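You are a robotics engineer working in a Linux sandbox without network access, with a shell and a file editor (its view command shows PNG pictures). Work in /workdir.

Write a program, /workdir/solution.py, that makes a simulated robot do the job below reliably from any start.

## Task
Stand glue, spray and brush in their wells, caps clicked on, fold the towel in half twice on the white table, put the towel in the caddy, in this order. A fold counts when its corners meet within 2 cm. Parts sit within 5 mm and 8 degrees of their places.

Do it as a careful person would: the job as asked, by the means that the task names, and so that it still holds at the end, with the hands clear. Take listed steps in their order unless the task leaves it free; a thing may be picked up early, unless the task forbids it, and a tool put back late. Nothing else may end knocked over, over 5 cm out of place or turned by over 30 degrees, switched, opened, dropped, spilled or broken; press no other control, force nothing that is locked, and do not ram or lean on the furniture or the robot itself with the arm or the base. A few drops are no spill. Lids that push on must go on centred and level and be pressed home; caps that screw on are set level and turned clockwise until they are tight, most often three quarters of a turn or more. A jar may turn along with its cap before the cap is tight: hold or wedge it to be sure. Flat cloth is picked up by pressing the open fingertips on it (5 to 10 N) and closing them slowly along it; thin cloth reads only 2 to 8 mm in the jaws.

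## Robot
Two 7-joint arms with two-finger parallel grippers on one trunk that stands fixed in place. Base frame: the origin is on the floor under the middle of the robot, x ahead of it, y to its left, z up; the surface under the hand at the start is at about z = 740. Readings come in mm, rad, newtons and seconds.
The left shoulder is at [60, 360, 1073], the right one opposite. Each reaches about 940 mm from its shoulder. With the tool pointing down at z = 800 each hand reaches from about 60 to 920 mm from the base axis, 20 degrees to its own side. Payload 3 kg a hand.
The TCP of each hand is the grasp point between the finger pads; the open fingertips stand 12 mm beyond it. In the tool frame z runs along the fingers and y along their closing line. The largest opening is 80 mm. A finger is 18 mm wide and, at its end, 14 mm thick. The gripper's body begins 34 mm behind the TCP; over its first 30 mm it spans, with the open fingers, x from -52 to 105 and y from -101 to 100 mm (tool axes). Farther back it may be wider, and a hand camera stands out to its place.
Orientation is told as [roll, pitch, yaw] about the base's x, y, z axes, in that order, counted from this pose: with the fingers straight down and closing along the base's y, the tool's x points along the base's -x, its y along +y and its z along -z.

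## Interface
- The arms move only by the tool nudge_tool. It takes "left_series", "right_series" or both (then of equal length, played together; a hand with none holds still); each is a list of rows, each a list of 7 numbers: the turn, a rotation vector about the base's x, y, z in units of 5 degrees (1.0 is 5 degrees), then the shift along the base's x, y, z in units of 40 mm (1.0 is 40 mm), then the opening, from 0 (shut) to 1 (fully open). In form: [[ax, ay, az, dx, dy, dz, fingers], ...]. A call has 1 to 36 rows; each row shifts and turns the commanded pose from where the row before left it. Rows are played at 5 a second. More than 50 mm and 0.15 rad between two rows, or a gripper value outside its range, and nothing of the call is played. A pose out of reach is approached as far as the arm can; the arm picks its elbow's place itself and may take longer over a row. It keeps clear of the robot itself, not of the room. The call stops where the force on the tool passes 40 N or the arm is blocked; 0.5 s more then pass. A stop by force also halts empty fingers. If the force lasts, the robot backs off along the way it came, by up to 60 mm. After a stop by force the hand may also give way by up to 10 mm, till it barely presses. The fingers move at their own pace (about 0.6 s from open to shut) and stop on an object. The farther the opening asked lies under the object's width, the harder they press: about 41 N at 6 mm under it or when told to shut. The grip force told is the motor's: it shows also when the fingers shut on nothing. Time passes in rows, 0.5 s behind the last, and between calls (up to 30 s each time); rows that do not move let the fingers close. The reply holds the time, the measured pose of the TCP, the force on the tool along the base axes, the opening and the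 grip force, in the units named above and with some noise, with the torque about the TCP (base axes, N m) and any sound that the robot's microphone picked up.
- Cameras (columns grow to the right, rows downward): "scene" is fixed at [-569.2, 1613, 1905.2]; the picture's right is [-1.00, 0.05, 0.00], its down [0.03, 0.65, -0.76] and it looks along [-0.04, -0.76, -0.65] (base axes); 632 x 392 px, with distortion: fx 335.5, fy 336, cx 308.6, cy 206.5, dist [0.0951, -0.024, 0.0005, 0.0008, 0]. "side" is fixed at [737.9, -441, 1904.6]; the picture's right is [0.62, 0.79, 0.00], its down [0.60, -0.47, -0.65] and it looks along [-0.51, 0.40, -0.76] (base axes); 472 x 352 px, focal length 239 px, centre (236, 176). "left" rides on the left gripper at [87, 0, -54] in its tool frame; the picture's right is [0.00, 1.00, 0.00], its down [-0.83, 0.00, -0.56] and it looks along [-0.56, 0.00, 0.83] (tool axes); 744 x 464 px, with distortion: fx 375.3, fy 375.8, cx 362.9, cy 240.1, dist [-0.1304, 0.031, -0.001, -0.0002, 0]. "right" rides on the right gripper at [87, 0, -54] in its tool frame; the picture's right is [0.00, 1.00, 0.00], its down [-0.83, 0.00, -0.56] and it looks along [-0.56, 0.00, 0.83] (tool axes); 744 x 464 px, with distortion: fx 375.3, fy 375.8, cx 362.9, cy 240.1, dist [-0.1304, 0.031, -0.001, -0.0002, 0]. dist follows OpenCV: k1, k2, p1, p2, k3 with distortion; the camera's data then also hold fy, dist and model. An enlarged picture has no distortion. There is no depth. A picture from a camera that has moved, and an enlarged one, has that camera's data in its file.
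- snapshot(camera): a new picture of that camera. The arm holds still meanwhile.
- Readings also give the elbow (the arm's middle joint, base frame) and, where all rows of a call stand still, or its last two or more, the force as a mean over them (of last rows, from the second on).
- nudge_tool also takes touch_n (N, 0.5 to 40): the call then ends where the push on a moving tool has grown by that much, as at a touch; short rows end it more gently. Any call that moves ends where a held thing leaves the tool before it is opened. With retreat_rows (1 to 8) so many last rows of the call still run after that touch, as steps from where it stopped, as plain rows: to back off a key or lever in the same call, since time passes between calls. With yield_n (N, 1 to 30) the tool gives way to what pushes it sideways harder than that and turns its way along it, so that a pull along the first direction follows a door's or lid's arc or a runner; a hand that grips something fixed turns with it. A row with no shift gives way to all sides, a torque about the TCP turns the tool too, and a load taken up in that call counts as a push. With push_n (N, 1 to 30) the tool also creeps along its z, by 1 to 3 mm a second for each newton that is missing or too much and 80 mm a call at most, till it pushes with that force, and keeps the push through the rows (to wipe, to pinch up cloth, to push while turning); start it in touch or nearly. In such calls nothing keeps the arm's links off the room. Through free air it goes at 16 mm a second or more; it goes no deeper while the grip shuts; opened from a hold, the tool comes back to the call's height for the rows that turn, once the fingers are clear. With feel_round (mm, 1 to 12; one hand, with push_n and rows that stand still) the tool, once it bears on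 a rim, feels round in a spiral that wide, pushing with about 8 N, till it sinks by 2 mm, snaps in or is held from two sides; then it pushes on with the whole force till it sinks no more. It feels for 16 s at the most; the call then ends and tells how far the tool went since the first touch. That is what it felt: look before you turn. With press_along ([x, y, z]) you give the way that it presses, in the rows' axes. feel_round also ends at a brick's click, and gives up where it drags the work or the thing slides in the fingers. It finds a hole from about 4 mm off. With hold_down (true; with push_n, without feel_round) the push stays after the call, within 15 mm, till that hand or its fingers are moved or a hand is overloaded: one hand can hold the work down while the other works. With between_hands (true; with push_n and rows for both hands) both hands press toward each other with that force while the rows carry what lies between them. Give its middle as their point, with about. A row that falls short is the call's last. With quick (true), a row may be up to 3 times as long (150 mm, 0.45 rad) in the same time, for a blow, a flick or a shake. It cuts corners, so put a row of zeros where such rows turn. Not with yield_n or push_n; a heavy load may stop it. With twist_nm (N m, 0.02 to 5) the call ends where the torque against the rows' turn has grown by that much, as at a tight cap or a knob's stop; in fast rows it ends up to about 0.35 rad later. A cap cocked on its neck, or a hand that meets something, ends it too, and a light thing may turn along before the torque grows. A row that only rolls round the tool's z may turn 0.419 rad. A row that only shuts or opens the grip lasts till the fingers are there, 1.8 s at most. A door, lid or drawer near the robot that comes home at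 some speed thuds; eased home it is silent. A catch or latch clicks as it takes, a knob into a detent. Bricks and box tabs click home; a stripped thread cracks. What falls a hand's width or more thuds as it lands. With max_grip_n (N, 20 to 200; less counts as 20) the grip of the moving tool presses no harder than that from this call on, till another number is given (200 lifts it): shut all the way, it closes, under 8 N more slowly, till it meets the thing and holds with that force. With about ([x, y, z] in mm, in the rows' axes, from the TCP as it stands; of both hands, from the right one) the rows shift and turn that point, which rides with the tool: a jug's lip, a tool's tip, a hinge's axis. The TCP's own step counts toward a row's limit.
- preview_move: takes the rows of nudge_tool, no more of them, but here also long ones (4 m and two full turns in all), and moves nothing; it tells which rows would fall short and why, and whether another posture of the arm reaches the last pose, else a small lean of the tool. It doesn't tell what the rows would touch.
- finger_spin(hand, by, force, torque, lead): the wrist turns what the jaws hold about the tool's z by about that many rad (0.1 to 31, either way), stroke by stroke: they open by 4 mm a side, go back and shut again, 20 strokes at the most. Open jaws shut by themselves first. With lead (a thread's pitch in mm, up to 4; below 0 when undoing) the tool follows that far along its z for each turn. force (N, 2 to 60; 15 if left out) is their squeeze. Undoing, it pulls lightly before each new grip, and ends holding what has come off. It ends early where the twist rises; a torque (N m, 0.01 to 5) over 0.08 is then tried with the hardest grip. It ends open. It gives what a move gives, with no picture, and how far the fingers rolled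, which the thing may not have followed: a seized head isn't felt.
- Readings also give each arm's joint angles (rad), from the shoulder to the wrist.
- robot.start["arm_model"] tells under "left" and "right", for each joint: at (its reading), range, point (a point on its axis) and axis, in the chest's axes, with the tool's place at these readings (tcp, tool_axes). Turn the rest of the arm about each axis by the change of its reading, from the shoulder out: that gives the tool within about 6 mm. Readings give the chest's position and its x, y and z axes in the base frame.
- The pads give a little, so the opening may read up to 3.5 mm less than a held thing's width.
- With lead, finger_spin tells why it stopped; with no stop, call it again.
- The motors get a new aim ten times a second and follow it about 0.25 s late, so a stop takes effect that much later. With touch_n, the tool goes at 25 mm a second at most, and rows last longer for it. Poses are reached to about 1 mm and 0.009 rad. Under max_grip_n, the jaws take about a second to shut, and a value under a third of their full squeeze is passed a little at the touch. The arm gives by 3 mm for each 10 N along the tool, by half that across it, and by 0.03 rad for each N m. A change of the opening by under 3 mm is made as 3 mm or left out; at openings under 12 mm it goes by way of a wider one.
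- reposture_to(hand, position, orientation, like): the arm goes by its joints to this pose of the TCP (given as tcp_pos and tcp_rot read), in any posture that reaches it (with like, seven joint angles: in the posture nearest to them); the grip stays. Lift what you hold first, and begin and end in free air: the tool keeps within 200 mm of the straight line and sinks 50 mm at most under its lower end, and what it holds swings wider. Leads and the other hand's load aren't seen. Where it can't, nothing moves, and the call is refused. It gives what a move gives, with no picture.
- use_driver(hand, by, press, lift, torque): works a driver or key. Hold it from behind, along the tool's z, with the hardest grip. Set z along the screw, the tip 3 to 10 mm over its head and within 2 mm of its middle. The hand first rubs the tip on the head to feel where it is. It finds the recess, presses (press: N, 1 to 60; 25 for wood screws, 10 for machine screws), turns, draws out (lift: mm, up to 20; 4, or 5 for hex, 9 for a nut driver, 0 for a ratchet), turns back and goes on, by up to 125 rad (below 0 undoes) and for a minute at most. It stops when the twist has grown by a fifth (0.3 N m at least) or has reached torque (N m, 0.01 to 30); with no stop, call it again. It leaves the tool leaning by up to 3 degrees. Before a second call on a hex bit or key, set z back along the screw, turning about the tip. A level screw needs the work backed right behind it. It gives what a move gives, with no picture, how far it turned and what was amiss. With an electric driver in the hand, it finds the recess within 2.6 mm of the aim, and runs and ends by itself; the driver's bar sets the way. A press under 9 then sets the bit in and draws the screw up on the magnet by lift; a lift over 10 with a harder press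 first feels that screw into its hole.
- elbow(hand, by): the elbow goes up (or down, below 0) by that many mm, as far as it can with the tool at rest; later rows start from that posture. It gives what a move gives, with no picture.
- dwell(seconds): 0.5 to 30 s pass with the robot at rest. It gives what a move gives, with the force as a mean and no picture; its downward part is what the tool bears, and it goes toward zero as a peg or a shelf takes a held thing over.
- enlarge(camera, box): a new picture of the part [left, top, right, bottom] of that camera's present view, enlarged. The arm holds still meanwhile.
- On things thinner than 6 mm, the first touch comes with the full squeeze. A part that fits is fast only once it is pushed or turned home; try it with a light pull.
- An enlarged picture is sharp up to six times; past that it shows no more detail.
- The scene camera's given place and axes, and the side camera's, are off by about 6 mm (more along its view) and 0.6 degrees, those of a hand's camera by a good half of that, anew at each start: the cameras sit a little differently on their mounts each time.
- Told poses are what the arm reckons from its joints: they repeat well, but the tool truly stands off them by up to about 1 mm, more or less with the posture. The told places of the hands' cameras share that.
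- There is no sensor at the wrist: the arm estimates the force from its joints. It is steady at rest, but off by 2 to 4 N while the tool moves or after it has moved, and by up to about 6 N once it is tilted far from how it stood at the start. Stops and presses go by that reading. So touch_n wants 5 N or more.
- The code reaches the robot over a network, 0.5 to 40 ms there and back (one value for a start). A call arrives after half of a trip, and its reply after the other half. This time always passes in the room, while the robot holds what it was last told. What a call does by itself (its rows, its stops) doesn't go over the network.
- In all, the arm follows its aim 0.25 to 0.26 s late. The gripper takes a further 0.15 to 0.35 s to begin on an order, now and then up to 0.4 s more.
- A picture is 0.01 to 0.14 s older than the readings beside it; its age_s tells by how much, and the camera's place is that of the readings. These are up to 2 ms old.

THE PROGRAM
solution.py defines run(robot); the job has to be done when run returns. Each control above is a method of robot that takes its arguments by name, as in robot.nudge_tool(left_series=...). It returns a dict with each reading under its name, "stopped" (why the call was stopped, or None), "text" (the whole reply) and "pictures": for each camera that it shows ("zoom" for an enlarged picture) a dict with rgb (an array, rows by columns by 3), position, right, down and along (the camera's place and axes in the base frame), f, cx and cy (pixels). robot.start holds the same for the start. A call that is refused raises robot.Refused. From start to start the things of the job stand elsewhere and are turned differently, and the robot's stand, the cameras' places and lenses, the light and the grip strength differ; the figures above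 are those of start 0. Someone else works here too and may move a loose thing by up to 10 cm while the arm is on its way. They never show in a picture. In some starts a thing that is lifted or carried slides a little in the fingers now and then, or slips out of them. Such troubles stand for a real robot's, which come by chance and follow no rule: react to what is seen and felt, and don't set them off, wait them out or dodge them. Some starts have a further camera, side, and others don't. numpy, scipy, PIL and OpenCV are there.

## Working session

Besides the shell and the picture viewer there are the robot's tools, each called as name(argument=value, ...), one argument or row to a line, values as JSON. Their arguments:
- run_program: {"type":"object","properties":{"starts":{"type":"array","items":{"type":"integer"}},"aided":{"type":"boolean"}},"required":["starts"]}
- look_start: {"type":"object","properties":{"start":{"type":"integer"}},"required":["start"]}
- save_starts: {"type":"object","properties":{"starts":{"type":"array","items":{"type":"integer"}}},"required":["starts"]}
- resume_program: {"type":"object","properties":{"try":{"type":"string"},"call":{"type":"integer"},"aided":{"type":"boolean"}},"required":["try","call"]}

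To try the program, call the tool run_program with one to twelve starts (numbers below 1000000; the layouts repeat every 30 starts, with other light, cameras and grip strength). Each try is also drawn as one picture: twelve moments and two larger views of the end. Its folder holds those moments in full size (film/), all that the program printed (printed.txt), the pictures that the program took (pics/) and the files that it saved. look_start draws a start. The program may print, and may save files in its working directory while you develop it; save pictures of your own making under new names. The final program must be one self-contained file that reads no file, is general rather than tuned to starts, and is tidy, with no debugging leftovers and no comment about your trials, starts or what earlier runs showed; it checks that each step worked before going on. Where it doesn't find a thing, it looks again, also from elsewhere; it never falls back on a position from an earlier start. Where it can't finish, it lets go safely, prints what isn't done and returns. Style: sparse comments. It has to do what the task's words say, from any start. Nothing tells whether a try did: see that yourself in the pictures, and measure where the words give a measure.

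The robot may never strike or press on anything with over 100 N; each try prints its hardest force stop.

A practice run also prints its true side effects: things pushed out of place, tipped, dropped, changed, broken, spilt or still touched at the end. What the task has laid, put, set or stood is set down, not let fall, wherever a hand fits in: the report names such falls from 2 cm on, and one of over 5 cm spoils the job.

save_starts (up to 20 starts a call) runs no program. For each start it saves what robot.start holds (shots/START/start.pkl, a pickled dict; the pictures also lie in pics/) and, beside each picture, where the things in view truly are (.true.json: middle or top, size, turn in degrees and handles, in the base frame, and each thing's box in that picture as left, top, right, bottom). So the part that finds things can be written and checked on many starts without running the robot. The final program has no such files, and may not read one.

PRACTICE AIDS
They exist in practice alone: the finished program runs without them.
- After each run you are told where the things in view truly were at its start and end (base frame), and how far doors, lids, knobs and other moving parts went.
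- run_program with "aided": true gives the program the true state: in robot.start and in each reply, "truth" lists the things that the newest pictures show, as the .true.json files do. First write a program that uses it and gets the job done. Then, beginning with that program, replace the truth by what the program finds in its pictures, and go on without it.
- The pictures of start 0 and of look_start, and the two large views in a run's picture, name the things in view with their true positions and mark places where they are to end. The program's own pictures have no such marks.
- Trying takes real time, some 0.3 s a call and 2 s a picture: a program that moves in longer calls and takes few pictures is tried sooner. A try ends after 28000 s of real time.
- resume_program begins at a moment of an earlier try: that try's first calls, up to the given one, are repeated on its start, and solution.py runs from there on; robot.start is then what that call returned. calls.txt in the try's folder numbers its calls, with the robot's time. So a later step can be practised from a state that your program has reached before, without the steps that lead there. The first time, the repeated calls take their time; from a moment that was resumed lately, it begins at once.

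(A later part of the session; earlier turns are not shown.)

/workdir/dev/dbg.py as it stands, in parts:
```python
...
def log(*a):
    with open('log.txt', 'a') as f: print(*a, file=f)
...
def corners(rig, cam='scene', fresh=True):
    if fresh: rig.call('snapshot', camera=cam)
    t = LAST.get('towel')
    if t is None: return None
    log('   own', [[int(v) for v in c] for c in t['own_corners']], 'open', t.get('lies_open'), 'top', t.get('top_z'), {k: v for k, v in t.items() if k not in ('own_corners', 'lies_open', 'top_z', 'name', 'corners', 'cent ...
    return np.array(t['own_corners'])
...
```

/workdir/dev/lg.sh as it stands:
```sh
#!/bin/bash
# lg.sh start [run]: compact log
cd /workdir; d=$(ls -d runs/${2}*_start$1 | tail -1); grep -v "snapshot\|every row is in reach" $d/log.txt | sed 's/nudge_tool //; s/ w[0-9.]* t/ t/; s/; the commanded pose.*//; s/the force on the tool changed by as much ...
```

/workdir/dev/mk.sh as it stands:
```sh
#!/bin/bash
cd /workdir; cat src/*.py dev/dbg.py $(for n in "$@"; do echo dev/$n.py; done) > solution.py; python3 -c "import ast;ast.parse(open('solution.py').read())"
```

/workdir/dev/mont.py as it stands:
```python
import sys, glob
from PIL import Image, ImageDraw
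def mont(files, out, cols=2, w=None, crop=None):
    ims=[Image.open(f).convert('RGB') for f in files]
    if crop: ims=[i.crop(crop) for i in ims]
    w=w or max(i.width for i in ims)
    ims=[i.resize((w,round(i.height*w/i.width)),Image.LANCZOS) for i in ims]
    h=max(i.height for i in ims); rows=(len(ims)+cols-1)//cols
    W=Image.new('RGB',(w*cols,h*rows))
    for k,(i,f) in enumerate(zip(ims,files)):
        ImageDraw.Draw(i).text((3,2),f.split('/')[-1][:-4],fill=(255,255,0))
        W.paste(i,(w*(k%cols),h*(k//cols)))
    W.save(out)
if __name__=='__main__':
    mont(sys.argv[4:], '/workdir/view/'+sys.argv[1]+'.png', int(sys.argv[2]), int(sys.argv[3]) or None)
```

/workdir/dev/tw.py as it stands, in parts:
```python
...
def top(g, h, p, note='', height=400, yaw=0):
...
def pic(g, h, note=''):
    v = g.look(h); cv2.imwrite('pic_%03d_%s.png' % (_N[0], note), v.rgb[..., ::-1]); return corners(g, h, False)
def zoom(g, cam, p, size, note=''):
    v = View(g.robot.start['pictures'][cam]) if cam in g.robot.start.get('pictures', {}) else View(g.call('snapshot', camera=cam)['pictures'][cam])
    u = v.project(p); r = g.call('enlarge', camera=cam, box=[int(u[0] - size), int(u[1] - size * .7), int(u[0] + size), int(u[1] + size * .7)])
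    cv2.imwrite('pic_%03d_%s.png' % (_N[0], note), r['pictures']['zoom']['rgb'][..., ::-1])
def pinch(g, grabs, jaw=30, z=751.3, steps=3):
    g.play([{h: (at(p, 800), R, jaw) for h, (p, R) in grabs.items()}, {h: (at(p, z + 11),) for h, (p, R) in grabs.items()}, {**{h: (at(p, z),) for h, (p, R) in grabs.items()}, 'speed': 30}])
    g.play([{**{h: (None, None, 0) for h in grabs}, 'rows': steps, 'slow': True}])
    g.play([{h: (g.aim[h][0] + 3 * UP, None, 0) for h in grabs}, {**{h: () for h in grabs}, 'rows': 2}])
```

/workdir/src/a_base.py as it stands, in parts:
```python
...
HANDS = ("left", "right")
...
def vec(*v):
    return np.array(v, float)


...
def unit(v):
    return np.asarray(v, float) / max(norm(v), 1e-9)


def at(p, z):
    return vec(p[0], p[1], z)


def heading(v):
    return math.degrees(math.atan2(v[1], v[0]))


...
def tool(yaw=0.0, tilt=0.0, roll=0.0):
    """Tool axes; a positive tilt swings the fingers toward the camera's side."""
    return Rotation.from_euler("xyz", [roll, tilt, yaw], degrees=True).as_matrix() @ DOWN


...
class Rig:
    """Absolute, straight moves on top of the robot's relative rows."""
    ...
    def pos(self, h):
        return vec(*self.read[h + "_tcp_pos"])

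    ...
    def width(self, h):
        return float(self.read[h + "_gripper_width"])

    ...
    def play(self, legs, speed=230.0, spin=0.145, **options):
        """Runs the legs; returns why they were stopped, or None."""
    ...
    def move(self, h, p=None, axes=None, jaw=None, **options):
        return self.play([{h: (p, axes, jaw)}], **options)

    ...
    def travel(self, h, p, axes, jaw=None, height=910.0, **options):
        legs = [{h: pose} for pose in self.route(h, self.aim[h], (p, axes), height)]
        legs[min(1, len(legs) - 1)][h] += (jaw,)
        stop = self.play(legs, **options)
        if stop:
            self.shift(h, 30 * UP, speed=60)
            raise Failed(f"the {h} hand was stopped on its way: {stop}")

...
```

View /workdir/view/a.png

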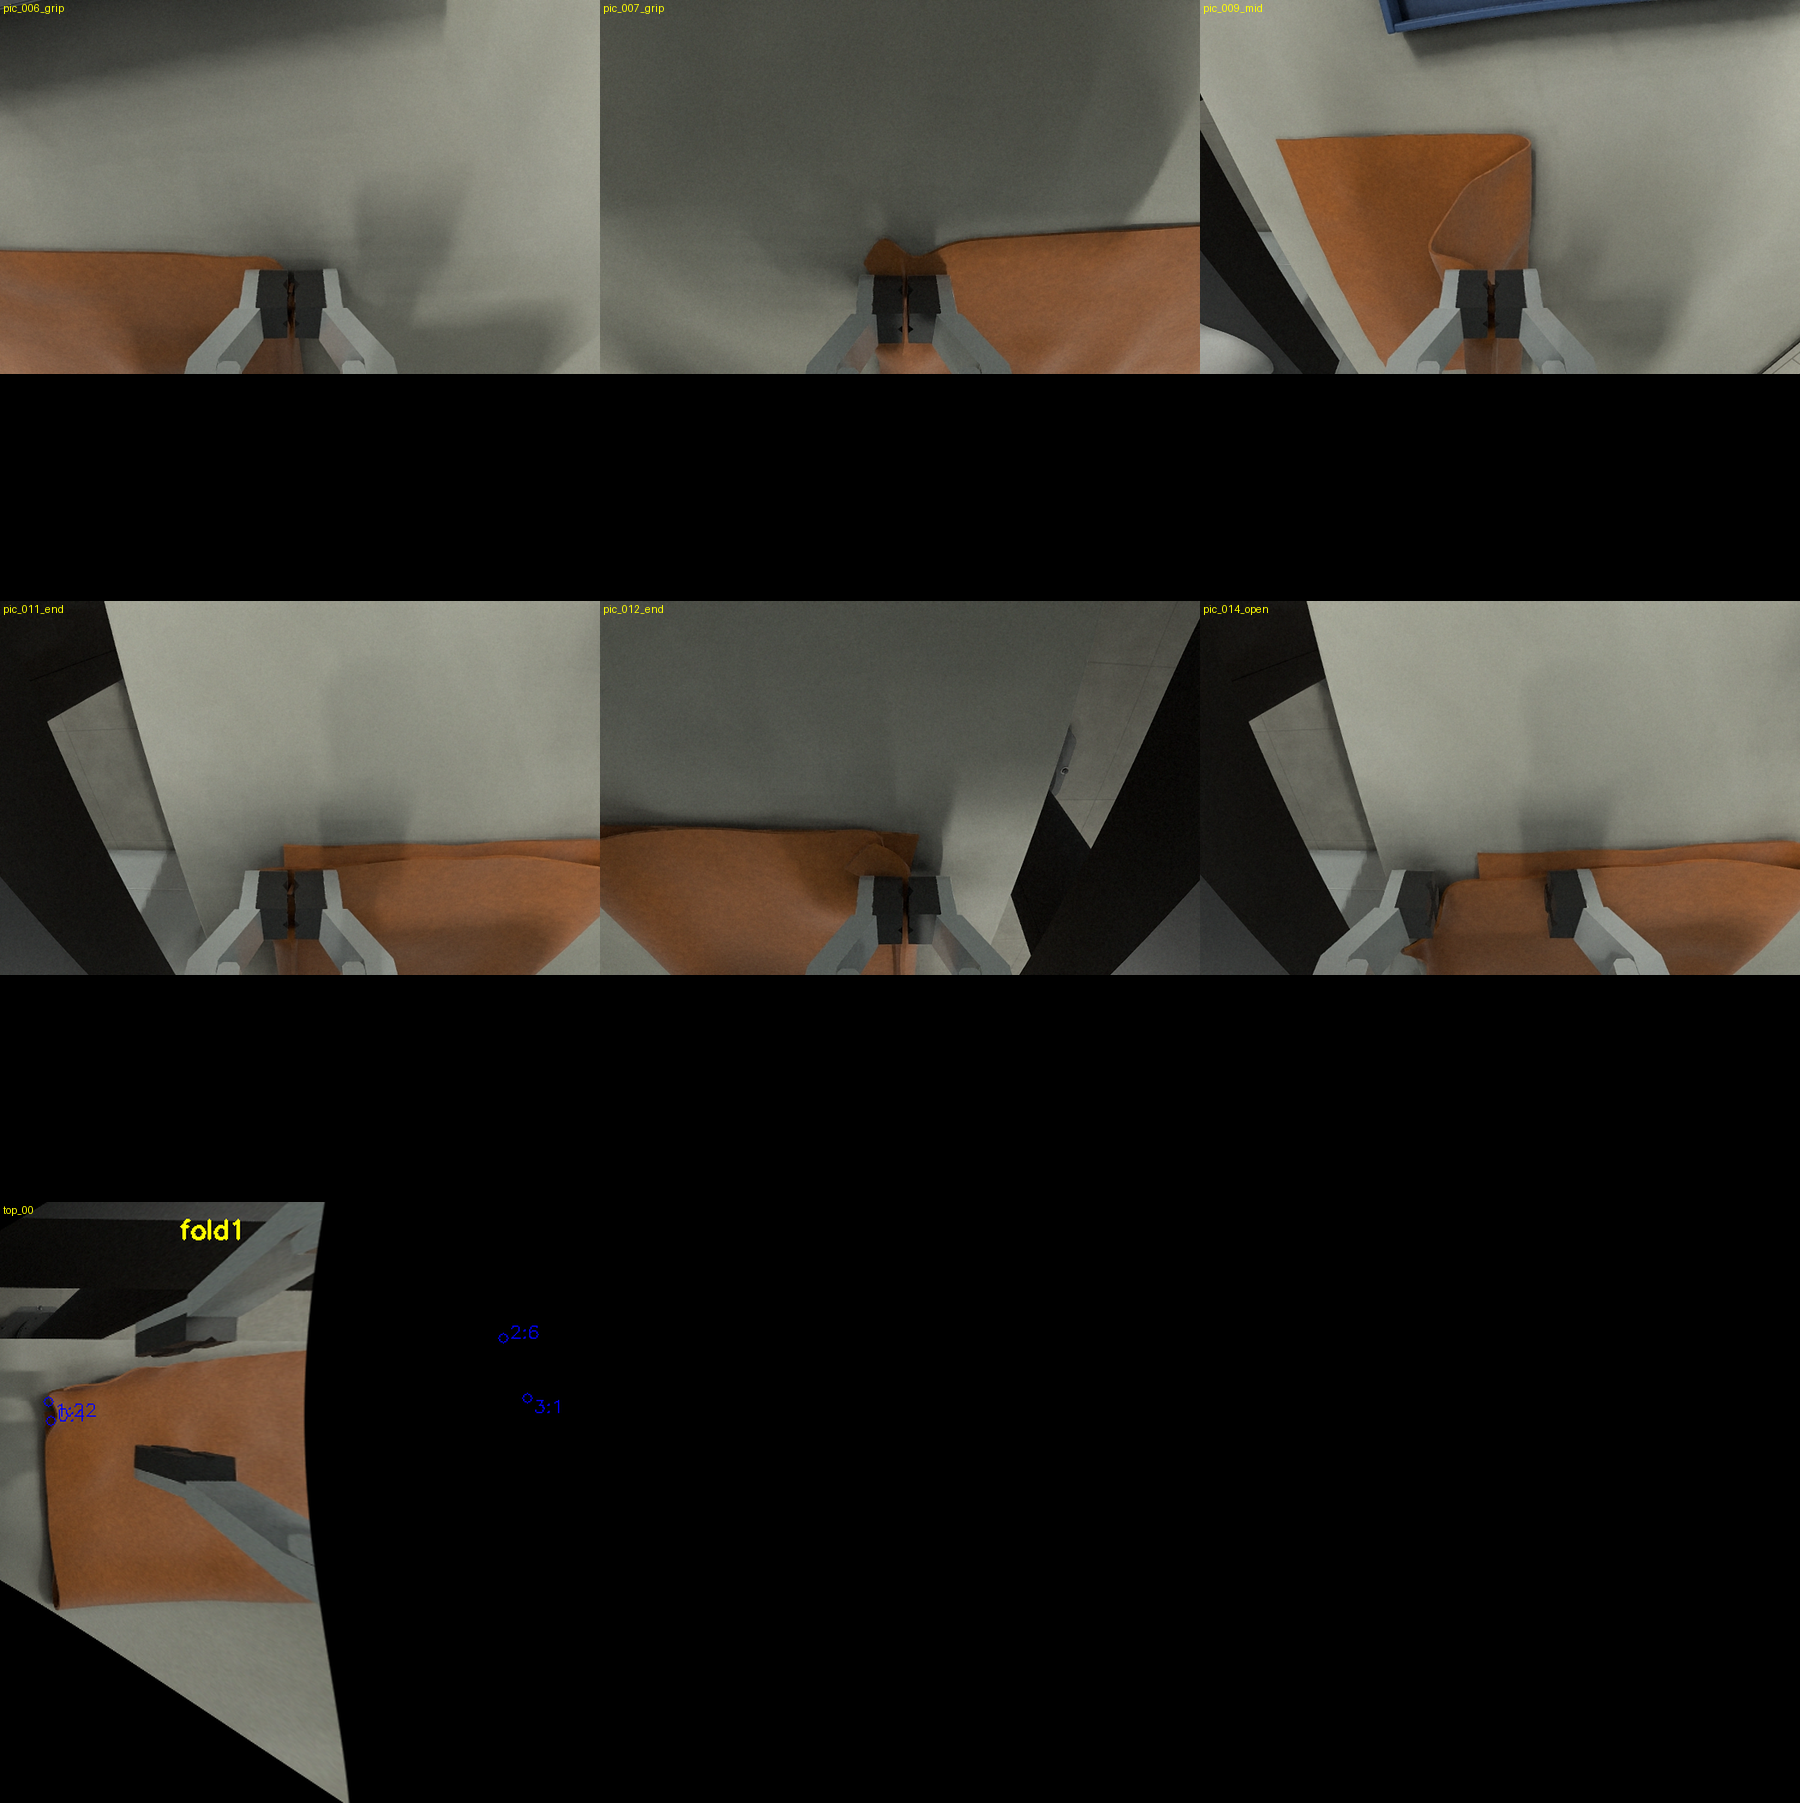

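```bash
cd /workdir; cat >> dev/tw.py <<'E'
def ends(c):
    far = c[np.argsort(-c[:, 0])[:2]]; far = far[np.argsort(-far[:, 1])]
    near = c[np.argsort(c[:, 0])[:2]]; near = near[np.argsort(-near[:, 1])]
    return far, near, unit(at(far[0] - far[1], 0)), unit(at(near.mean(0) - far.mean(0), 0))
E
cat > dev/e15.py <<'E'
def run(robot):
    g = Rig(robot)
    far, near, u, back = ends(corners(g, 'right'))
    R = {'left': tool(heading(u) - 180), 'right': tool(heading(u))}
    S = {'left': far[0] - 14 * u + 11 * back, 'right': far[1] + 14 * u + 11 * back}
    g.play([{h: (at(S[h], 900), R[h], 30) for h in HANDS}])
    pinch(g, {h: (S[h], R[h]) for h in HANDS})
    pic(g, 'left', 'grip'); pic(g, 'right', 'grip')
    g.play([{h: (at(S[h] + (40, 10, 0), 790),) for h in HANDS}, {h: (at(S[h] + (75, 10, 0), 765),) for h in HANDS}], speed=100)
    pic(g, 'left', 'end'); pic(g, 'right', 'end')
    zoom(g, 'scene', g.pos('left'), 25, 'z')
    g.play([{**{h: (None, None, 18) for h in HANDS}, 'rows': 3, 'slow': True}])
    pic(g, 'left', 'open'); pic(g, 'right', 'open')
    zoom(g, 'scene', g.pos('left'), 25, 'z')
    g.play([{h: (at(g.aim[h][0] - 20 * back, 800),) for h in HANDS}, {h: (at(g.aim[h][0], 880),) for h in HANDS}], speed=100)
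    g.travel('left', vec(500, 200, 950), tool(-90))
    top(g, 'right', vec(510, -200), 'flat', 480, 60)
E
dev/mk.sh tw e15
```

```text
(no output)
```

resume_program(
  try="runs/011_start0",
  call=42,
  aided=true,
)

```text
start 0: the program ran to its end; ended at 115 s after 21 calls; force stops 0; side effects: none; picture: runs/020_start0/film.png
truly, at the start (base frame, mm): glue stick middle [535.0, 191.0, 786.0], turned 7.0 degrees; bed spray middle [413.0, 177.0, 792.0], turned 7.0 degrees; nozzle brush middle [487.0, 67.0, 752.0], turned 97.0 degrees; glue cap middle [421.0, 117.0, 757.0], turned 7.0 degrees; spray cap middle [542.0, 132.0, 760.0], turned 7.0 degrees; towel middle [480.0, -156.0, 765.0], its own corners [[434.0, -187.0, 760.0], [498.0, -250.0, 758.0], [407.0, -207.0, 741.0], [508.0, -67.0, 741.0]], 18% lying open; white table top [646.0, -183.0, 740.0], turned -90.0 degrees; caddy top [480.0, 129.0, 744.0], turned 7.0 degrees; caddy middle [476.0, 159.0, 756.0], turned 7.0 degrees; box leaflet middle [935.0, 157.0, 873.0], turned -90.0 degrees; fan carrier middle [636.0, 639.0, 764.0], turned 0.0 degrees
truly, at the end (base frame, mm): glue stick middle [535.0, 191.0, 786.0], turned 7.0 degrees; bed spray middle [413.0, 177.0, 792.0], turned 7.0 degrees; nozzle brush middle [487.0, 67.0, 752.0], turned 97.0 degrees; glue cap middle [421.0, 117.0, 757.0], turned 7.0 degrees; spray cap middle [542.0, 132.0, 760.0], turned 7.0 degrees; towel middle [515.0, -206.0, 741.0], its own corners [[368.0, -372.0, 741.0], [676.0, -350.0, 741.0], [663.0, -44.0, 741.0], [350.0, -56.0, 741.0]], 99% lying open; white table top [646.0, -183.0, 740.0], turned -90.0 degrees; caddy top [480.0, 129.0, 744.0], turned 7.0 degrees; caddy middle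 [476.0, 159.0, 756.0], turned 7.0 degrees; box leaflet middle [935.0, 157.0, 873.0], turned -90.0 degrees
```

```bash
cd /workdir; W=260 dev/lg.sh 0; python3 dev/mont.py a 3 500 runs/020_start0/pic_* runs/020_start0/top_*; tail -3 runs/020_start0/calls.txt
```

```text
   own [[279, -367, 741], [585, -357, 753], [587, -52, 742], [278, -51, 741]] open 0.99 top 753.0 {}
#2 t94.5 | L [575.4, -65.8, 899.0] r[0, 0, -90] F[-0.4, 1.0, -0.3] w29.4 g0 | R [572.9, -343.0, 899.4] r[0, 0, 90] F[2.0, 2.4, -1.5] w29.4 g0
#3 t96.3 | L [575.7, -66.4, 753.4] r[0, 0, -90] F[0.5, -1.3, 3.0] w29.4 g0 | R [573.8, -342.3, 753.4] r[0, 0, 90] F[1.4, -0.8, 4.4] w29.7 g1
#4 t102.8 | L [575.3, -67.1, 753.5] r[0, 0, -90] F[0.4, -1.6, 3.3] w2.2 g12 | R [574.2, -342.0, 753.4] r[0, 0, 90] F[2.9, -0.9, 5.8] w2.5 g8
#5 t104.0 | L [575.4, -66.4, 753.7] r[0, 0, -90] F[0.3, -2.1, -0.2] w2.2 g12 | R [574.0, -342.2, 753.8] r[0, 0, 90] F[4.2, -0.1, 1.5] w2.5 g8
   own [[292, -372, 741], [591, -356, 741], [576, -53, 741], [286, -55, 741]] open 0.93 top 754.0 {}
   own [[292, -372, 741], [591, -356, 741], [576, -53, 741], [286, -55, 741]] open 0.93 top 754.0 {}
#8 t106.0 | L [650.3, -56.7, 764.9] r[0, 0, -90] F[0.7, -2.4, -0.9] w2.2 g12 | R [648.9, -332.5, 764.9] r[0, 0, 90] F[0.6, 0.1, 0.8] w2.5 g8
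   own [[368, -372, 741], [662, -345, 741], [651, -44, 752], [350, -56, 741]] open 0.94 top 765.0 {}
   own [[368, -372, 741], [662, -345, 741], [651, -44, 752], [350, -56, 741]] open 0.94 top 765.0 {}
#12 enlarge w0.9 {'camera': 'scene', 'box': [53, 159, 103, 194]}
#13 t108.2 | L [650.5, -56.4, 764.6] r[0, 0, -90] F[0.6, -1.5, -1.1] w18.2 g0 | R [648.9, -332.8, 764.9] r[0, 0, 89] F[0.6, 0.6, 0.0] w17.4 g0
   own [[368, -372, 741], [671, -351, 748], [661, -45, 748], [350, -56, 741]] open 0.98 top 756.0 {}
   own [[368, -372, 741], [671, -351, 748], [661, -45, 748], [350, -56, 741]] open 0.98 top 756.0 {}
#17 enlarge w0.8 {'camera': 'scene', 'box': [53, 159, 103, 194]}
#18 t110.7 | L [650.4, -56.1, 879.6] r[0, 0, -90] F[0.7, -1.3, -1.7] w18.2 g0 | R [648.6, -332.7, 880.1] r[0, 0, 90] F[1.5, 0.7, -0.1] w17.4 g0
#19 t112.9 | L [499.7, 199.6, 949.3] r[0, 0, -90] F[0.7, -1.3, -1.2] w18.2 g0
#20 t115.0 | R [537.7, -152.0, 1133.8] r[0, 25, 60] F[4.6, 0.2, 0.1] w80.1 g0
   own [[368, -372, 741], [676, -350, 741], [663, -44, 741], [350, -56, 741]] open 0.99 top 750.0 {}
61 112.9 s nudge_tool
62 115.0 s nudge_tool
63 115.1 s snapshot
```

View /workdir/view/a.png

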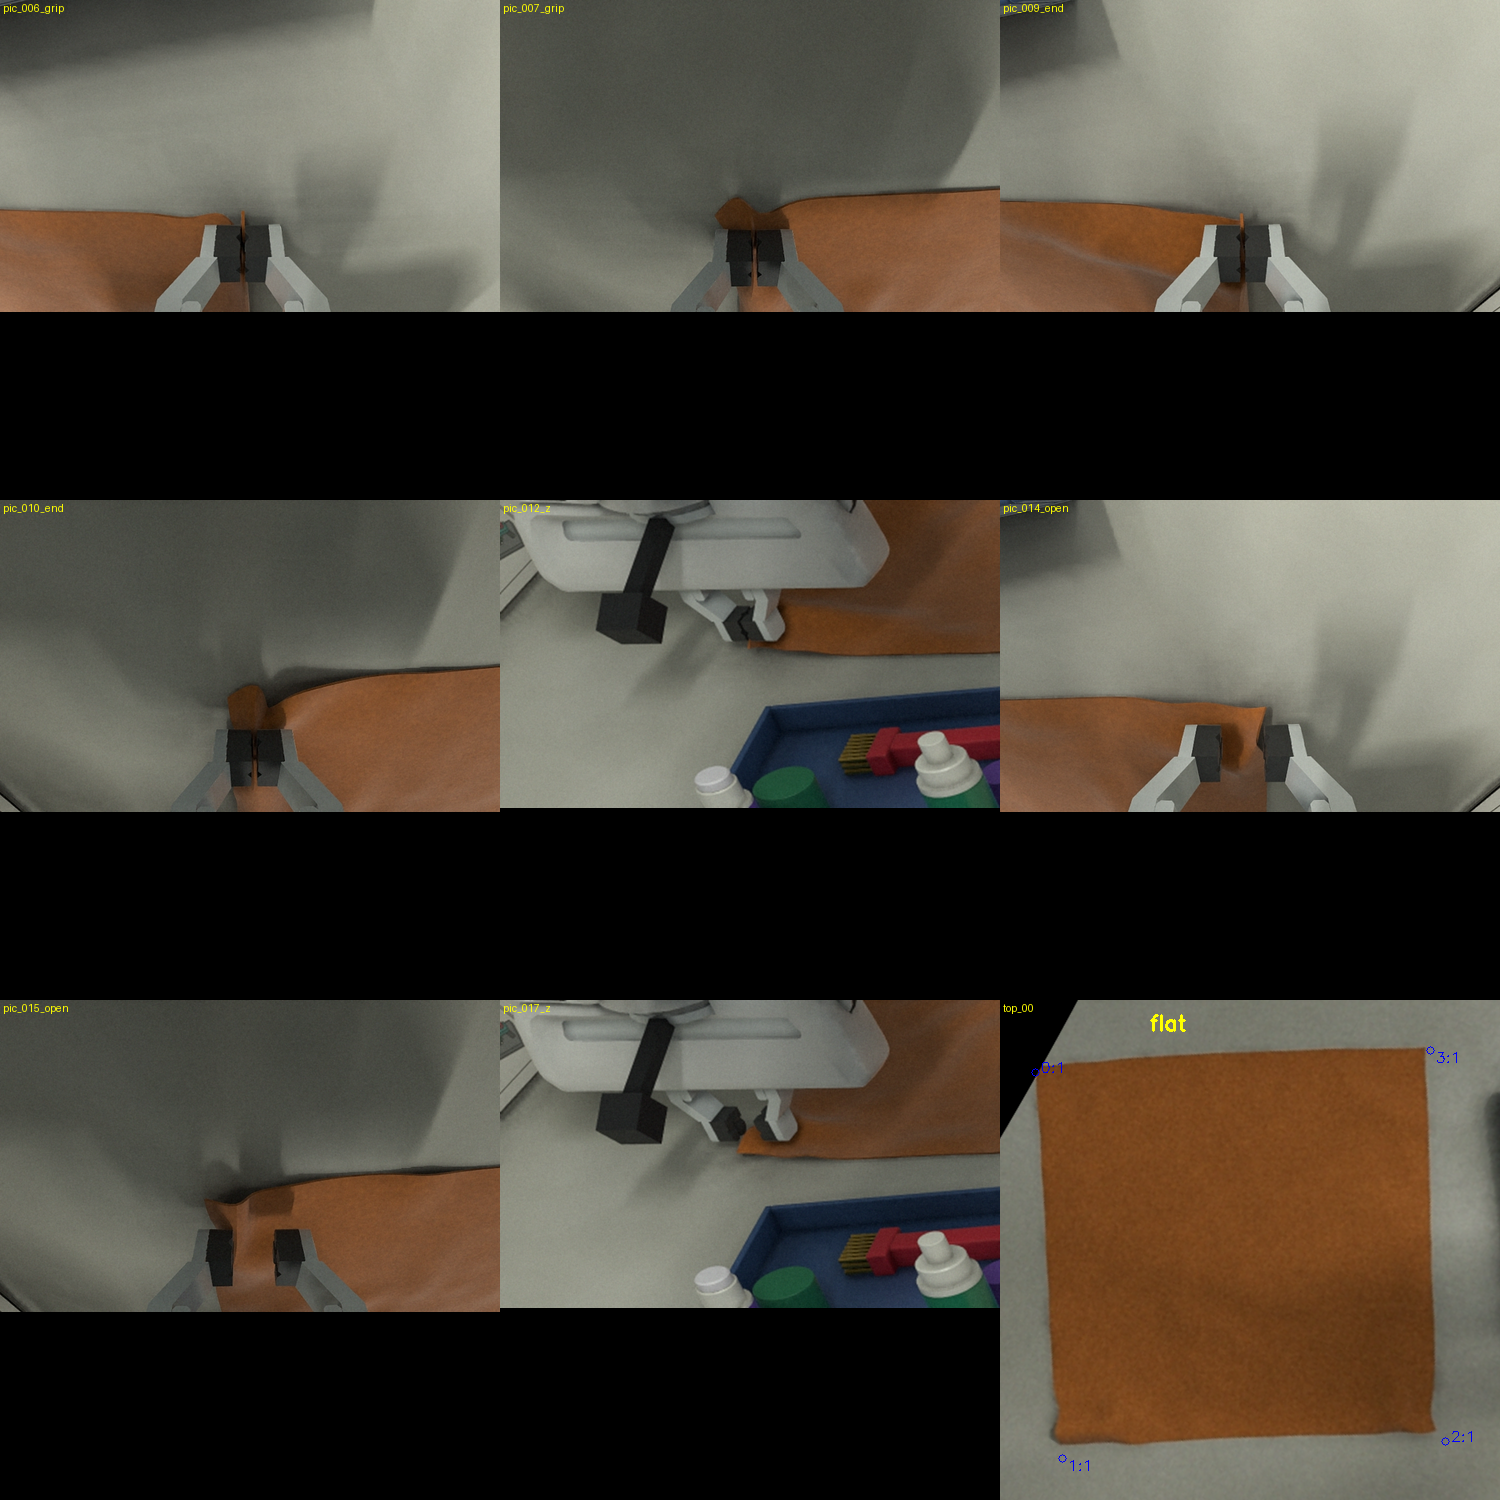

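```bash
cd /workdir; cat > dev/e16.py <<'E'
def run(robot):
    g = Rig(robot)
    far, near, u, back = ends(corners(g, 'right'))
    R = {'left': tool(heading(u) - 180), 'right': tool(heading(u))}
    S = {'left': far[0] - 14 * u + 11 * back, 'right': far[1] + 14 * u + 11 * back}
    E = {'left': near[0] - 14 * u - 18 * back, 'right': near[1] + 14 * u - 18 * back}
    g.play([{h: (at(S[h], 900), R[h], 30) for h in HANDS}])
    pinch(g, {h: (S[h], R[h]) for h in HANDS})
    pic(g, 'left', 'grip'); pic(g, 'right', 'grip')
    def leg(f): return {h: (at(S[h] + f * (E[h] - S[h]), 752 + 18 * f + 100 * math.sin(math.pi * f) ** 0.8),) for h in HANDS}
    g.play([leg(f) for f in (0.05, 0.15, 0.3, 0.5)], speed=150)
    zoom(g, 'scene', g.pos('left') - (0, 0, 50), 30, 'z'); corners(g)
    g.play([leg(f) for f in (0.7, 0.85)], speed=150)
    zoom(g, 'scene', g.pos('left') + (50, 0, -30), 30, 'z'); corners(g)
    g.play([leg(f) for f in (0.95, 0.9999)], speed=100)
    zoom(g, 'scene', g.pos('left') + (50, 0, 0), 30, 'z')
    pic(g, 'left', 'end'); pic(g, 'right', 'end')
    g.play([{**{h: (None, None, 18) for h in HANDS}, 'rows': 3, 'slow': True}])
    pic(g, 'left', 'open'); pic(g, 'right', 'open')
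    zoom(g, 'scene', g.pos('left') + (50, 0, 0), 30, 'z')
    g.play([{h: (at(g.aim[h][0] + 15 * back, 800),) for h in HANDS}, {h: (at(g.aim[h][0], 860),) for h in HANDS}], speed=100)
    g.travel('left', vec(450, 200, 950), tool(-90))
    top(g, 'right', near.mean(0) - 75 * back, 'fold1', 400, 0)
E
dev/mk.sh tw e16
```

```text
(no output)
```

resume_program(
  try="runs/020_start0",
  call=63,
  aided=true,
)

```text
start 0: the program ran to its end; ended at 154 s after 29 calls; force stops 0; side effects: none; picture: runs/021_start0/film.png
truly, at the start (base frame, mm): glue stick middle [535.0, 191.0, 786.0], turned 7.0 degrees; bed spray middle [413.0, 177.0, 792.0], turned 7.0 degrees; nozzle brush middle [487.0, 67.0, 752.0], turned 97.0 degrees; glue cap middle [421.0, 117.0, 757.0], turned 7.0 degrees; spray cap middle [542.0, 132.0, 760.0], turned 7.0 degrees; towel middle [480.0, -156.0, 765.0], its own corners [[434.0, -187.0, 760.0], [498.0, -250.0, 758.0], [407.0, -207.0, 741.0], [508.0, -67.0, 741.0]], 18% lying open; white table top [646.0, -183.0, 740.0], turned -90.0 degrees; caddy top [480.0, 129.0, 744.0], turned 7.0 degrees; caddy middle [476.0, 159.0, 756.0], turned 7.0 degrees; box leaflet middle [935.0, 157.0, 873.0], turned -90.0 degrees; fan carrier middle [636.0, 639.0, 764.0], turned 0.0 degrees
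truly, at the end (base frame, mm): glue stick middle [535.0, 191.0, 786.0], turned 7.0 degrees; bed spray middle [413.0, 177.0, 792.0], turned 7.0 degrees; nozzle brush middle [487.0, 67.0, 752.0], turned 97.0 degrees; glue cap middle [421.0, 117.0, 757.0], turned 7.0 degrees; spray cap middle [542.0, 132.0, 760.0], turned 7.0 degrees; towel middle [431.0, -220.0, 743.0], its own corners [[369.0, -378.0, 741.0], [350.0, -368.0, 752.0], [345.0, -63.0, 745.0], [365.0, -62.0, 741.0]], 53% lying open; white table top [646.0, -183.0, 740.0], turned -90.0 degrees; caddy top [480.0, 129.0, 744.0], turned 7.0 degrees; caddy middle [476.0, 159.0, 756.0], turned 7.0 degrees
```

```bash
cd /workdir; W=230 dev/lg.sh 0 | grep -v enlarge | uniq; python3 dev/mont.py a 4 480 runs/021_start0/pic_* runs/021_start0/top_*; tail -1 runs/021_start0/calls.txt
```

```text
   own [[368, -372, 741], [676, -350, 741], [663, -44, 741], [350, -56, 741]] open 0.99 top 750.0 {}
#2 t118.0 | L [652.5, -57.6, 900.2] r[0, 0, -88] F[0.5, -1.7, -0.2] w30.2 g0 | R [664.1, -334.4, 900.4] r[0, 0, 93] F[3.2, -0.2, -1.1] w29.7 g0
#3 t119.8 | L [652.9, -58.0, 753.5] r[0, 0, -88] F[1.8, -2.0, 1.7] w30.2 g0 | R [664.6, -334.1, 753.4] r[0, 0, 93] F[1.1, 0.4, 1.9] w29.7 g0
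#4 t135.3 | L [653.4, -58.2, 753.4] r[0, 0, -88] F[1.1, -0.5, 2.2] w2.2 g7 | R [664.8, -333.9, 753.4] r[0, 0, 93] F[0.9, 0.3, 3.0] w2.8 g10
#5 t137.2 | L [651.7, -59.3, 755.1] r[0, 0, -88] F[0.3, -1.8, -0.4] w2.2 g7 | R [664.0, -335.9, 754.6] r[0, 0, 93] F[1.9, 1.6, -1.1] w2.5 g10
   own [[382, -377, 741], [667, -352, 741], [652, -51, 757], [360, -62, 741]] open 0.95 top 758.0 {}
   own [[382, -377, 741], [667, -352, 741], [653, -51, 758], [360, -62, 741]] open 0.95 top 758.0 {}
#8 t139.6 | L [510.8, -63.5, 860.4] r[0, 0, -88] F[0.0, -3.2, -0.8] w2.2 g6 | R [523.8, -345.4, 861.4] r[0, 0, 93] F[4.3, 2.3, -0.2] w2.2 g8
   own [[374, -378, 741], [527, -362, 848], [511, -57, 863], [365, -61, 741]] open 0.6 top 863.0 {}
#12 t141.1 | L [410.6, -67.7, 821.6] r[0, 0, -88] F[0.5, -4.6, 0.3] w2.2 g6 | R [426.1, -352.8, 820.8] r[0, 0, 93] F[2.5, 3.0, 1.0] w2.2 g9
   own [[373, -378, 741], [428, -369, 807], [411, -61, 823], [365, -62, 741]] open 0.48 top 823.0 {}
#16 t142.8 | L [368.0, -70.4, 770.7] r[0, 0, -88] F[1.0, -4.7, 0.3] w2.0 g6 | R [383.7, -355.6, 771.0] r[0, 0, 93] F[2.8, 4.4, 0.3] w2.2 g9
   own [[369, -378, 741], [386, -372, 757], [368, -63, 773], [365, -62, 741]] open 0.47 top 773.0 {}
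#21 t145.3 | L [367.9, -69.1, 770.0] r[0, 0, -88] F[0.8, -0.3, -0.3] w17.9 g0 | R [384.0, -356.7, 770.4] r[0, 0, 93] F[1.6, 0.5, -1.2] w18.2 g0
   own [[369, -378, 741], [388, -358, 761], [364, -77, 774], [365, -62, 741]] open 0.51 top 774.0 {}
   own [[369, -378, 741], [389, -358, 761], [364, -77, 774], [365, -62, 741]] open 0.51 top 774.0 {}
#26 t147.9 | L [367.9, -68.8, 859.6] r[0, 0, -88] F[0.0, -0.6, -0.5] w17.9 g0 | R [384.9, -356.6, 860.7] r[0, 0, 93] F[2.5, 0.2, -0.4] w18.2 g0
#27 t151.0 | L [449.5, 199.1, 949.9] r[0, 0, -90] F[0.2, -0.3, -0.8] w17.9 g0
#28 t154.1 | R [489.0, -207.9, 1054.9] r[0, 25, 0] F[2.1, 0.0, 0.0] w80.1 g0
   own [[369, -378, 741], [350, -368, 752], [345, -63, 745], [365, -62, 741]] open 0.53 top 756.0 {}
92 154.2 s snapshot
```

View /workdir/view/a.png

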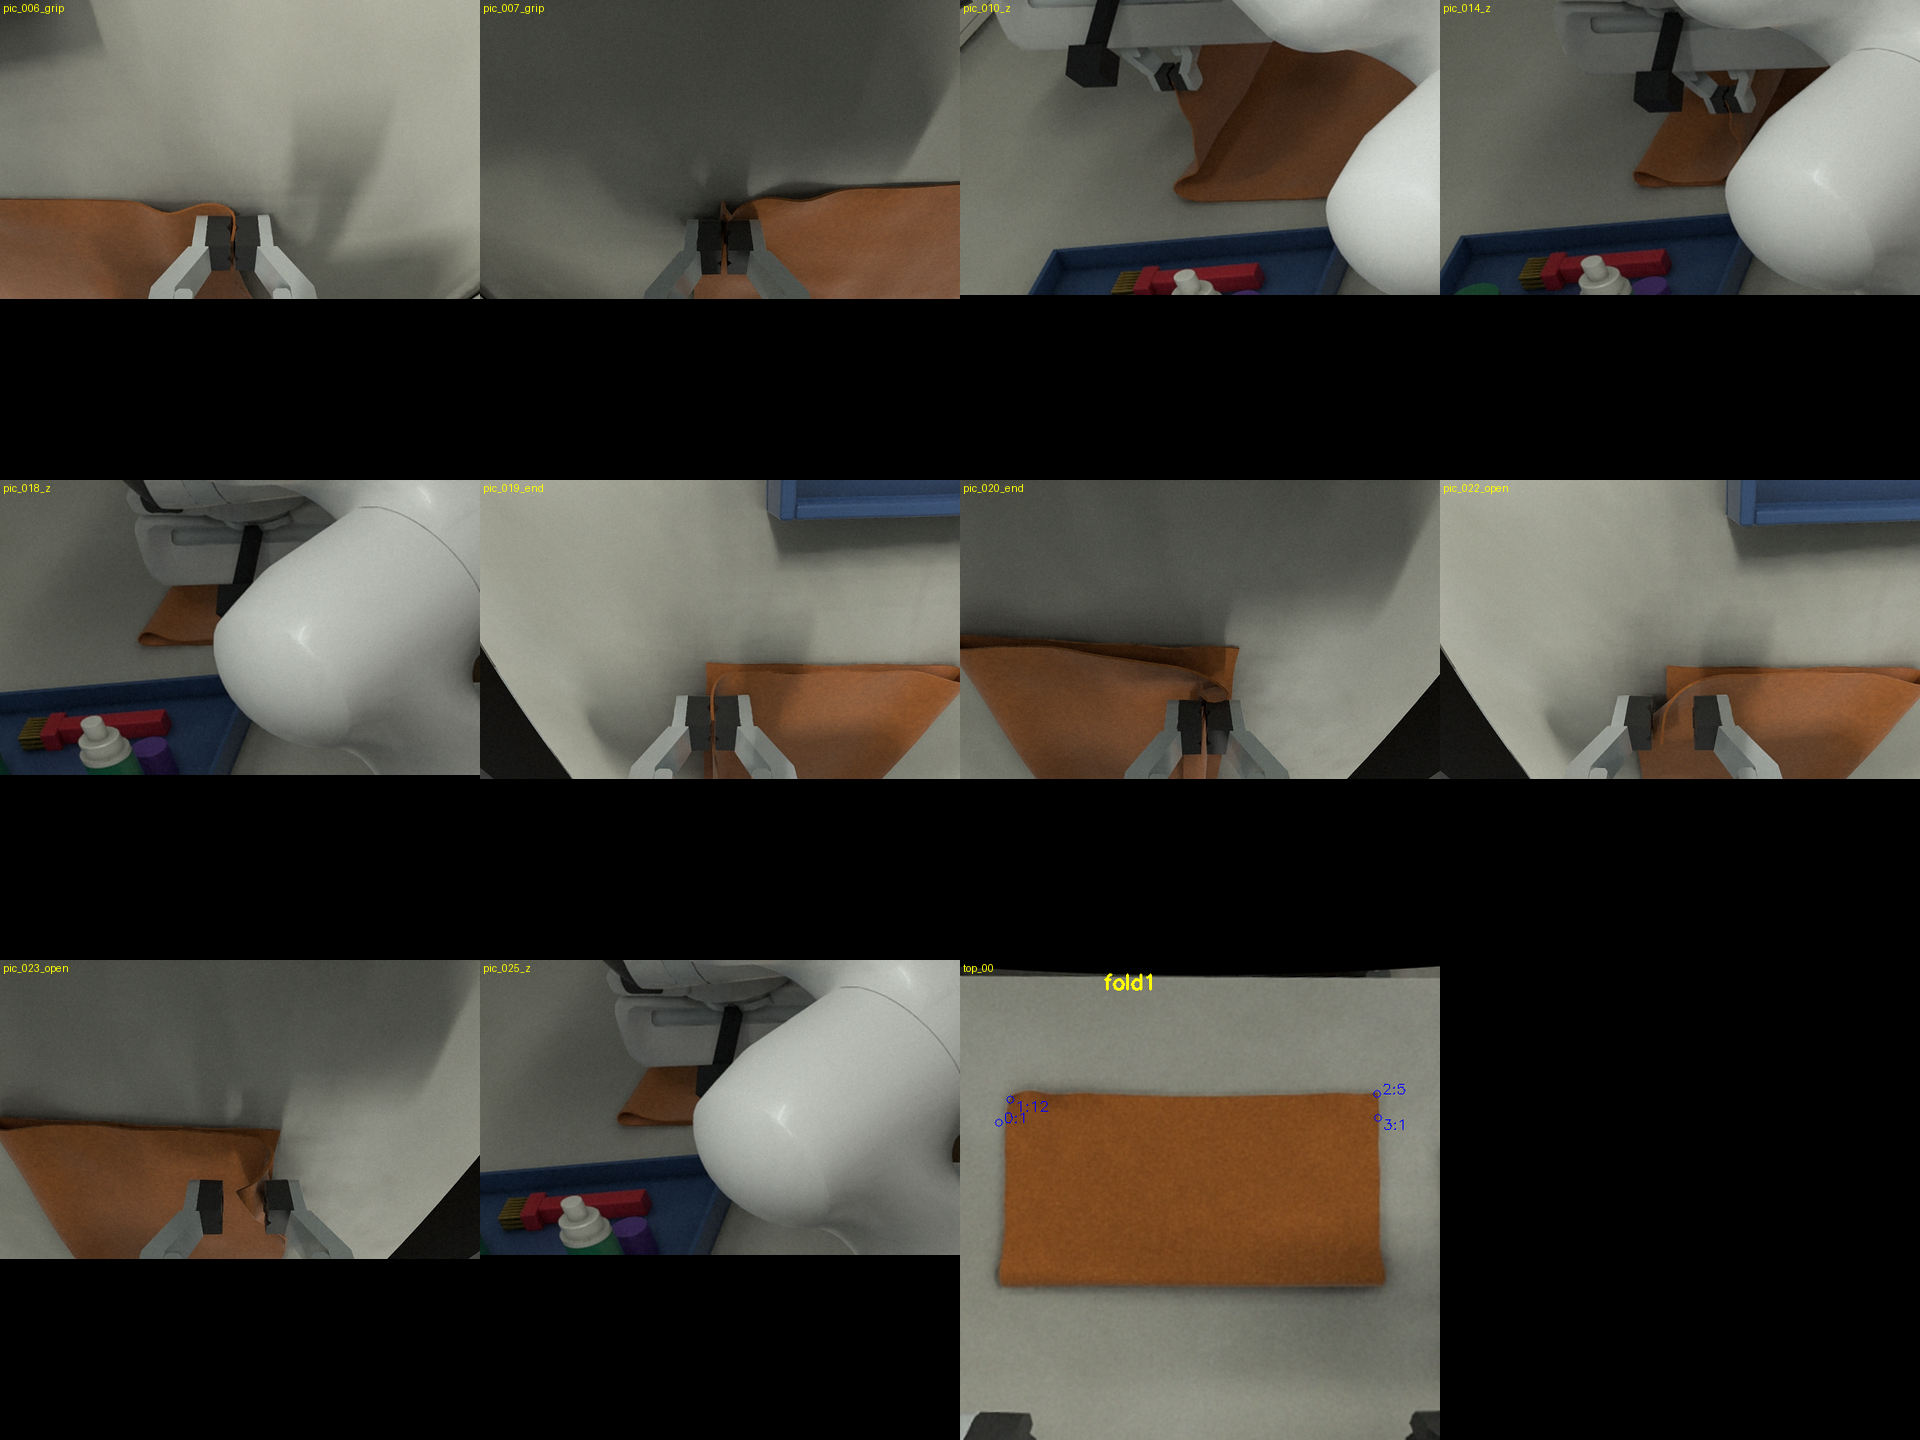

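```bash
cd /workdir; cat > dev/e17.py <<'E'
def run(robot):
    g = Rig(robot); h = 'right'
    g.travel('left', vec(400, 400, 1000), tool(0))
    for inset, jaw, roll, z, xo in [(11, 30, 0, 753, 60), (11, 30, 0, 751, 60), (20, 44, 0, 752, 60), (14, 44, 0, 751.5, 60), (30, 40, 0, 753, 60), (14, 40, 8, 753, 60), (14, 40, -8, 753, 60)]:
        c = corners(g, 'right')
        p = vec(c[0][0] + xo, min(c[0][1], c[1][1]) + 3 + inset, 0)
        R = tool(0, 0, roll)
        g.travel(h, at(p, 800), R, jaw, height=800)
        t = g.read['time']
        pinch(g, {h: (p, R)}, jaw, z)
        t = g.read['time'] - t; w = g.width(h), g.read[h + '_grip_force']
        g.move(h, at(p, 830) + (0, 25, 0), speed=100)
        c2 = pic(g, h, 'up')
        log('RES', inset, jaw, roll, z, 't %.0f' % t, w, g.width(h), np.round(c2[:2] - g.pos(h)).tolist())
        g.move(h, at(p, 765) - (0, 3, 0), speed=100)
        g.play([{h: (None, None, 20), 'rows': 3, 'slow': True}])
        g.play([{h: (at(p, 800) - (0, 15, 0),)}], speed=100)
    top(g, 'right', vec(430, -220), 'after', 400, 0)
E
dev/mk.sh tw e17
```

```text
(no output)
```

resume_program(
  try="runs/021_start0",
  call=92,
  aided=true,
)

```text
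start 0: the program ran to its end; ended at 261 s after 73 calls; force stops 2, the hardest at 40 N; side effects: none; picture: runs/022_start0/film.png
truly, at the start (base frame, mm): glue stick middle [535.0, 191.0, 786.0], turned 7.0 degrees; bed spray middle [413.0, 177.0, 792.0], turned 7.0 degrees; nozzle brush middle [487.0, 67.0, 752.0], turned 97.0 degrees; glue cap middle [421.0, 117.0, 757.0], turned 7.0 degrees; spray cap middle [542.0, 132.0, 760.0], turned 7.0 degrees; towel middle [480.0, -156.0, 765.0], its own corners [[434.0, -187.0, 760.0], [498.0, -250.0, 758.0], [407.0, -207.0, 741.0], [508.0, -67.0, 741.0]], 18% lying open; white table top [646.0, -183.0, 740.0], turned -90.0 degrees; caddy top [480.0, 129.0, 744.0], turned 7.0 degrees; caddy middle [476.0, 159.0, 756.0], turned 7.0 degrees; box leaflet middle [935.0, 157.0, 873.0], turned -90.0 degrees; fan carrier middle [636.0, 639.0, 764.0], turned 0.0 degrees
truly, at the end (base frame, mm): glue stick middle [535.0, 191.0, 786.0], turned 7.0 degrees; bed spray middle [413.0, 177.0, 792.0], turned 7.0 degrees; nozzle brush middle [487.0, 67.0, 752.0], turned 97.0 degrees; glue cap middle [421.0, 117.0, 757.0], turned 7.0 degrees; spray cap middle [542.0, 132.0, 760.0], turned 7.0 degrees; towel middle [439.0, -294.0, 743.0], its own corners [[381.0, -450.0, 741.0], [370.0, -445.0, 748.0], [348.0, -141.0, 744.0], [369.0, -135.0, 741.0]], 51% lying open; white table top [646.0, -183.0, 740.0], turned -90.0 degrees; caddy top [480.0, 129.0, 744.0], turned 7.0 degrees; caddy middle [476.0, 159.0, 756.0], turned 7.0 degrees; fan carrier middle [636.0, 639.0, 764.0], turned 0.0 degrees
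```

```bash
cd /workdir; W=230 dev/lg.sh 0 | grep  "RES\|!!\|75[0-9]\.[0-9]\] r" | uniq; python3 dev/mont.py a 4 480 runs/022_start0/pic_* runs/022_start0/top_*; tail -1 runs/022_start0/calls.txt
```

```text
#4 t160.5 | R [429.1, -365.2, 754.4] r[0, -1, 0] F[1.8, 1.5, 4.8] w29.7 g1
#5 t162.7 | R [429.4, -365.5, 757.4] r[0, 0, 0] F[3.4, -1.0, 13.2] w7.0 g25
#6 t163.9 | R [429.5, -365.5, 758.4] r[0, 0, 0] F[1.7, -0.8, 9.2] w6.2 g22
RES 11 30 0 753 t 5 (6.2, 22.4) 2.5 [[-59.0, -13.0, -20.0], [-79.0, -3.0, -22.0]]
#14 t172.3 | R [431.0, -369.8, 754.6] r[0, 0, 0] F[2.0, 0.5, 4.4] w29.7 g0
#15 t178.9 | R [431.8, -370.5, 754.5] r[0, 0, 0] F[1.3, -0.9, 10.3] w8.4 g6
#16 t180.6 | R [431.2, -370.6, 754.9] r[0, -1, 0] F[1.4, -0.3, 4.6] w2.5 g26
RES 11 30 0 751 t 10 (2.5, 25.8) 2.5 [[-52.0, -28.0, -26.0], [-72.0, -25.0, -30.0]]
#24 t188.9 | R [434.7, -370.7, 753.8] r[1, 0, 0] F[1.2, 1.2, 9.5] w43.7 g0
#25 t195.7 | R [435.0, -371.8, 754.1] r[0, 0, 0] F[0.6, -0.9, 7.1] w5.6 g7
#26 t197.4 | R [434.9, -371.4, 754.6] r[0, 0, 0] F[0.8, 0.1, -0.2] w2.5 g41
RES 20 44 0 752 t 10 (2.5, 40.7) 2.5 [[-42.0, -19.0, 2.0], [-72.0, -34.0, -16.0]]
#34 t210.3 | R [444.6, -396.2, 754.2] r[1, 0, 0] F[1.4, -0.2, 2.9] w44.2 g0
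#35 t214.2 | R [445.3, -396.6, 754.3] r[0, 0, 0] F[1.7, -0.2, 6.6] w2.5 g41
#36 t215.3 | R [445.3, -396.7, 754.6] r[0, 0, 0] F[0.3, 0.0, 1.1] w2.5 g41
RES 14 44 0 751.5 t 6 (2.5, 41.1) 2.5 [[-49.0, -30.0, -10.0], [-71.0, -36.0, -18.0]]
#44 t223.3 | R [445.5, -401.5, 754.9] r[0, 0, 0] F[1.4, 0.2, 2.1] w40.0 g0
#45 t225.2 | R [446.5, -401.1, 754.8] r[0, 0, 0] F[1.5, -0.5, 4.3] w2.2 g41
#46 t226.3 | R [445.9, -401.1, 756.4] r[0, 0, 0] F[1.1, -0.1, -1.9] w2.2 g41
RES 30 40 0 753 t 4 (2.2, 41.3) 2.2 [[-61.0, -66.0, -89.0], [-33.0, -42.0, -51.0]]
#54 t234.9 | R [440.6, -430.0, 757.0] r[8, 0, 0] F[-0.7, 0.7, 4.6] w39.8 g0 !!  4 (right hand): the force on the tool passed its limit at 40 N (the readings are from after the stop)
#55 t236.5 | R [441.5, -429.9, 757.8] r[9, 0, 0] F[2.0, -1.1, 2.6] w2.5 g41
#56 t237.7 | R [441.1, -430.1, 759.4] r[8, 0, 0] F[0.0, 0.7, 0.1] w2.5 g40
RES 14 40 8 753 t 5 (2.5, 40.4) 2.5 [[-53.0, -11.0, -19.0], [-56.0, -11.0, -5.0]]
#64 t249.9 | R [449.3, -430.6, 757.9] r[-8, 0, 0] F[-5.8, 3.5, 34.0] w39.5 g0
#65 t250.9 | R [449.5, -430.6, 757.5] r[-7, 0, 0] F[1.1, -1.1, -0.2] w26.6 g0 !!  1 (right hand): the force on the tool passed its limit at 40 N (the readings are from after the stop)
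RES 14 40 -8 753 t 4 (2.0, 28.2) 2.0 [[-67.0, -44.0, -88.0], [-58.0, -27.0, -37.0]]
165 260.6 s snapshot
```

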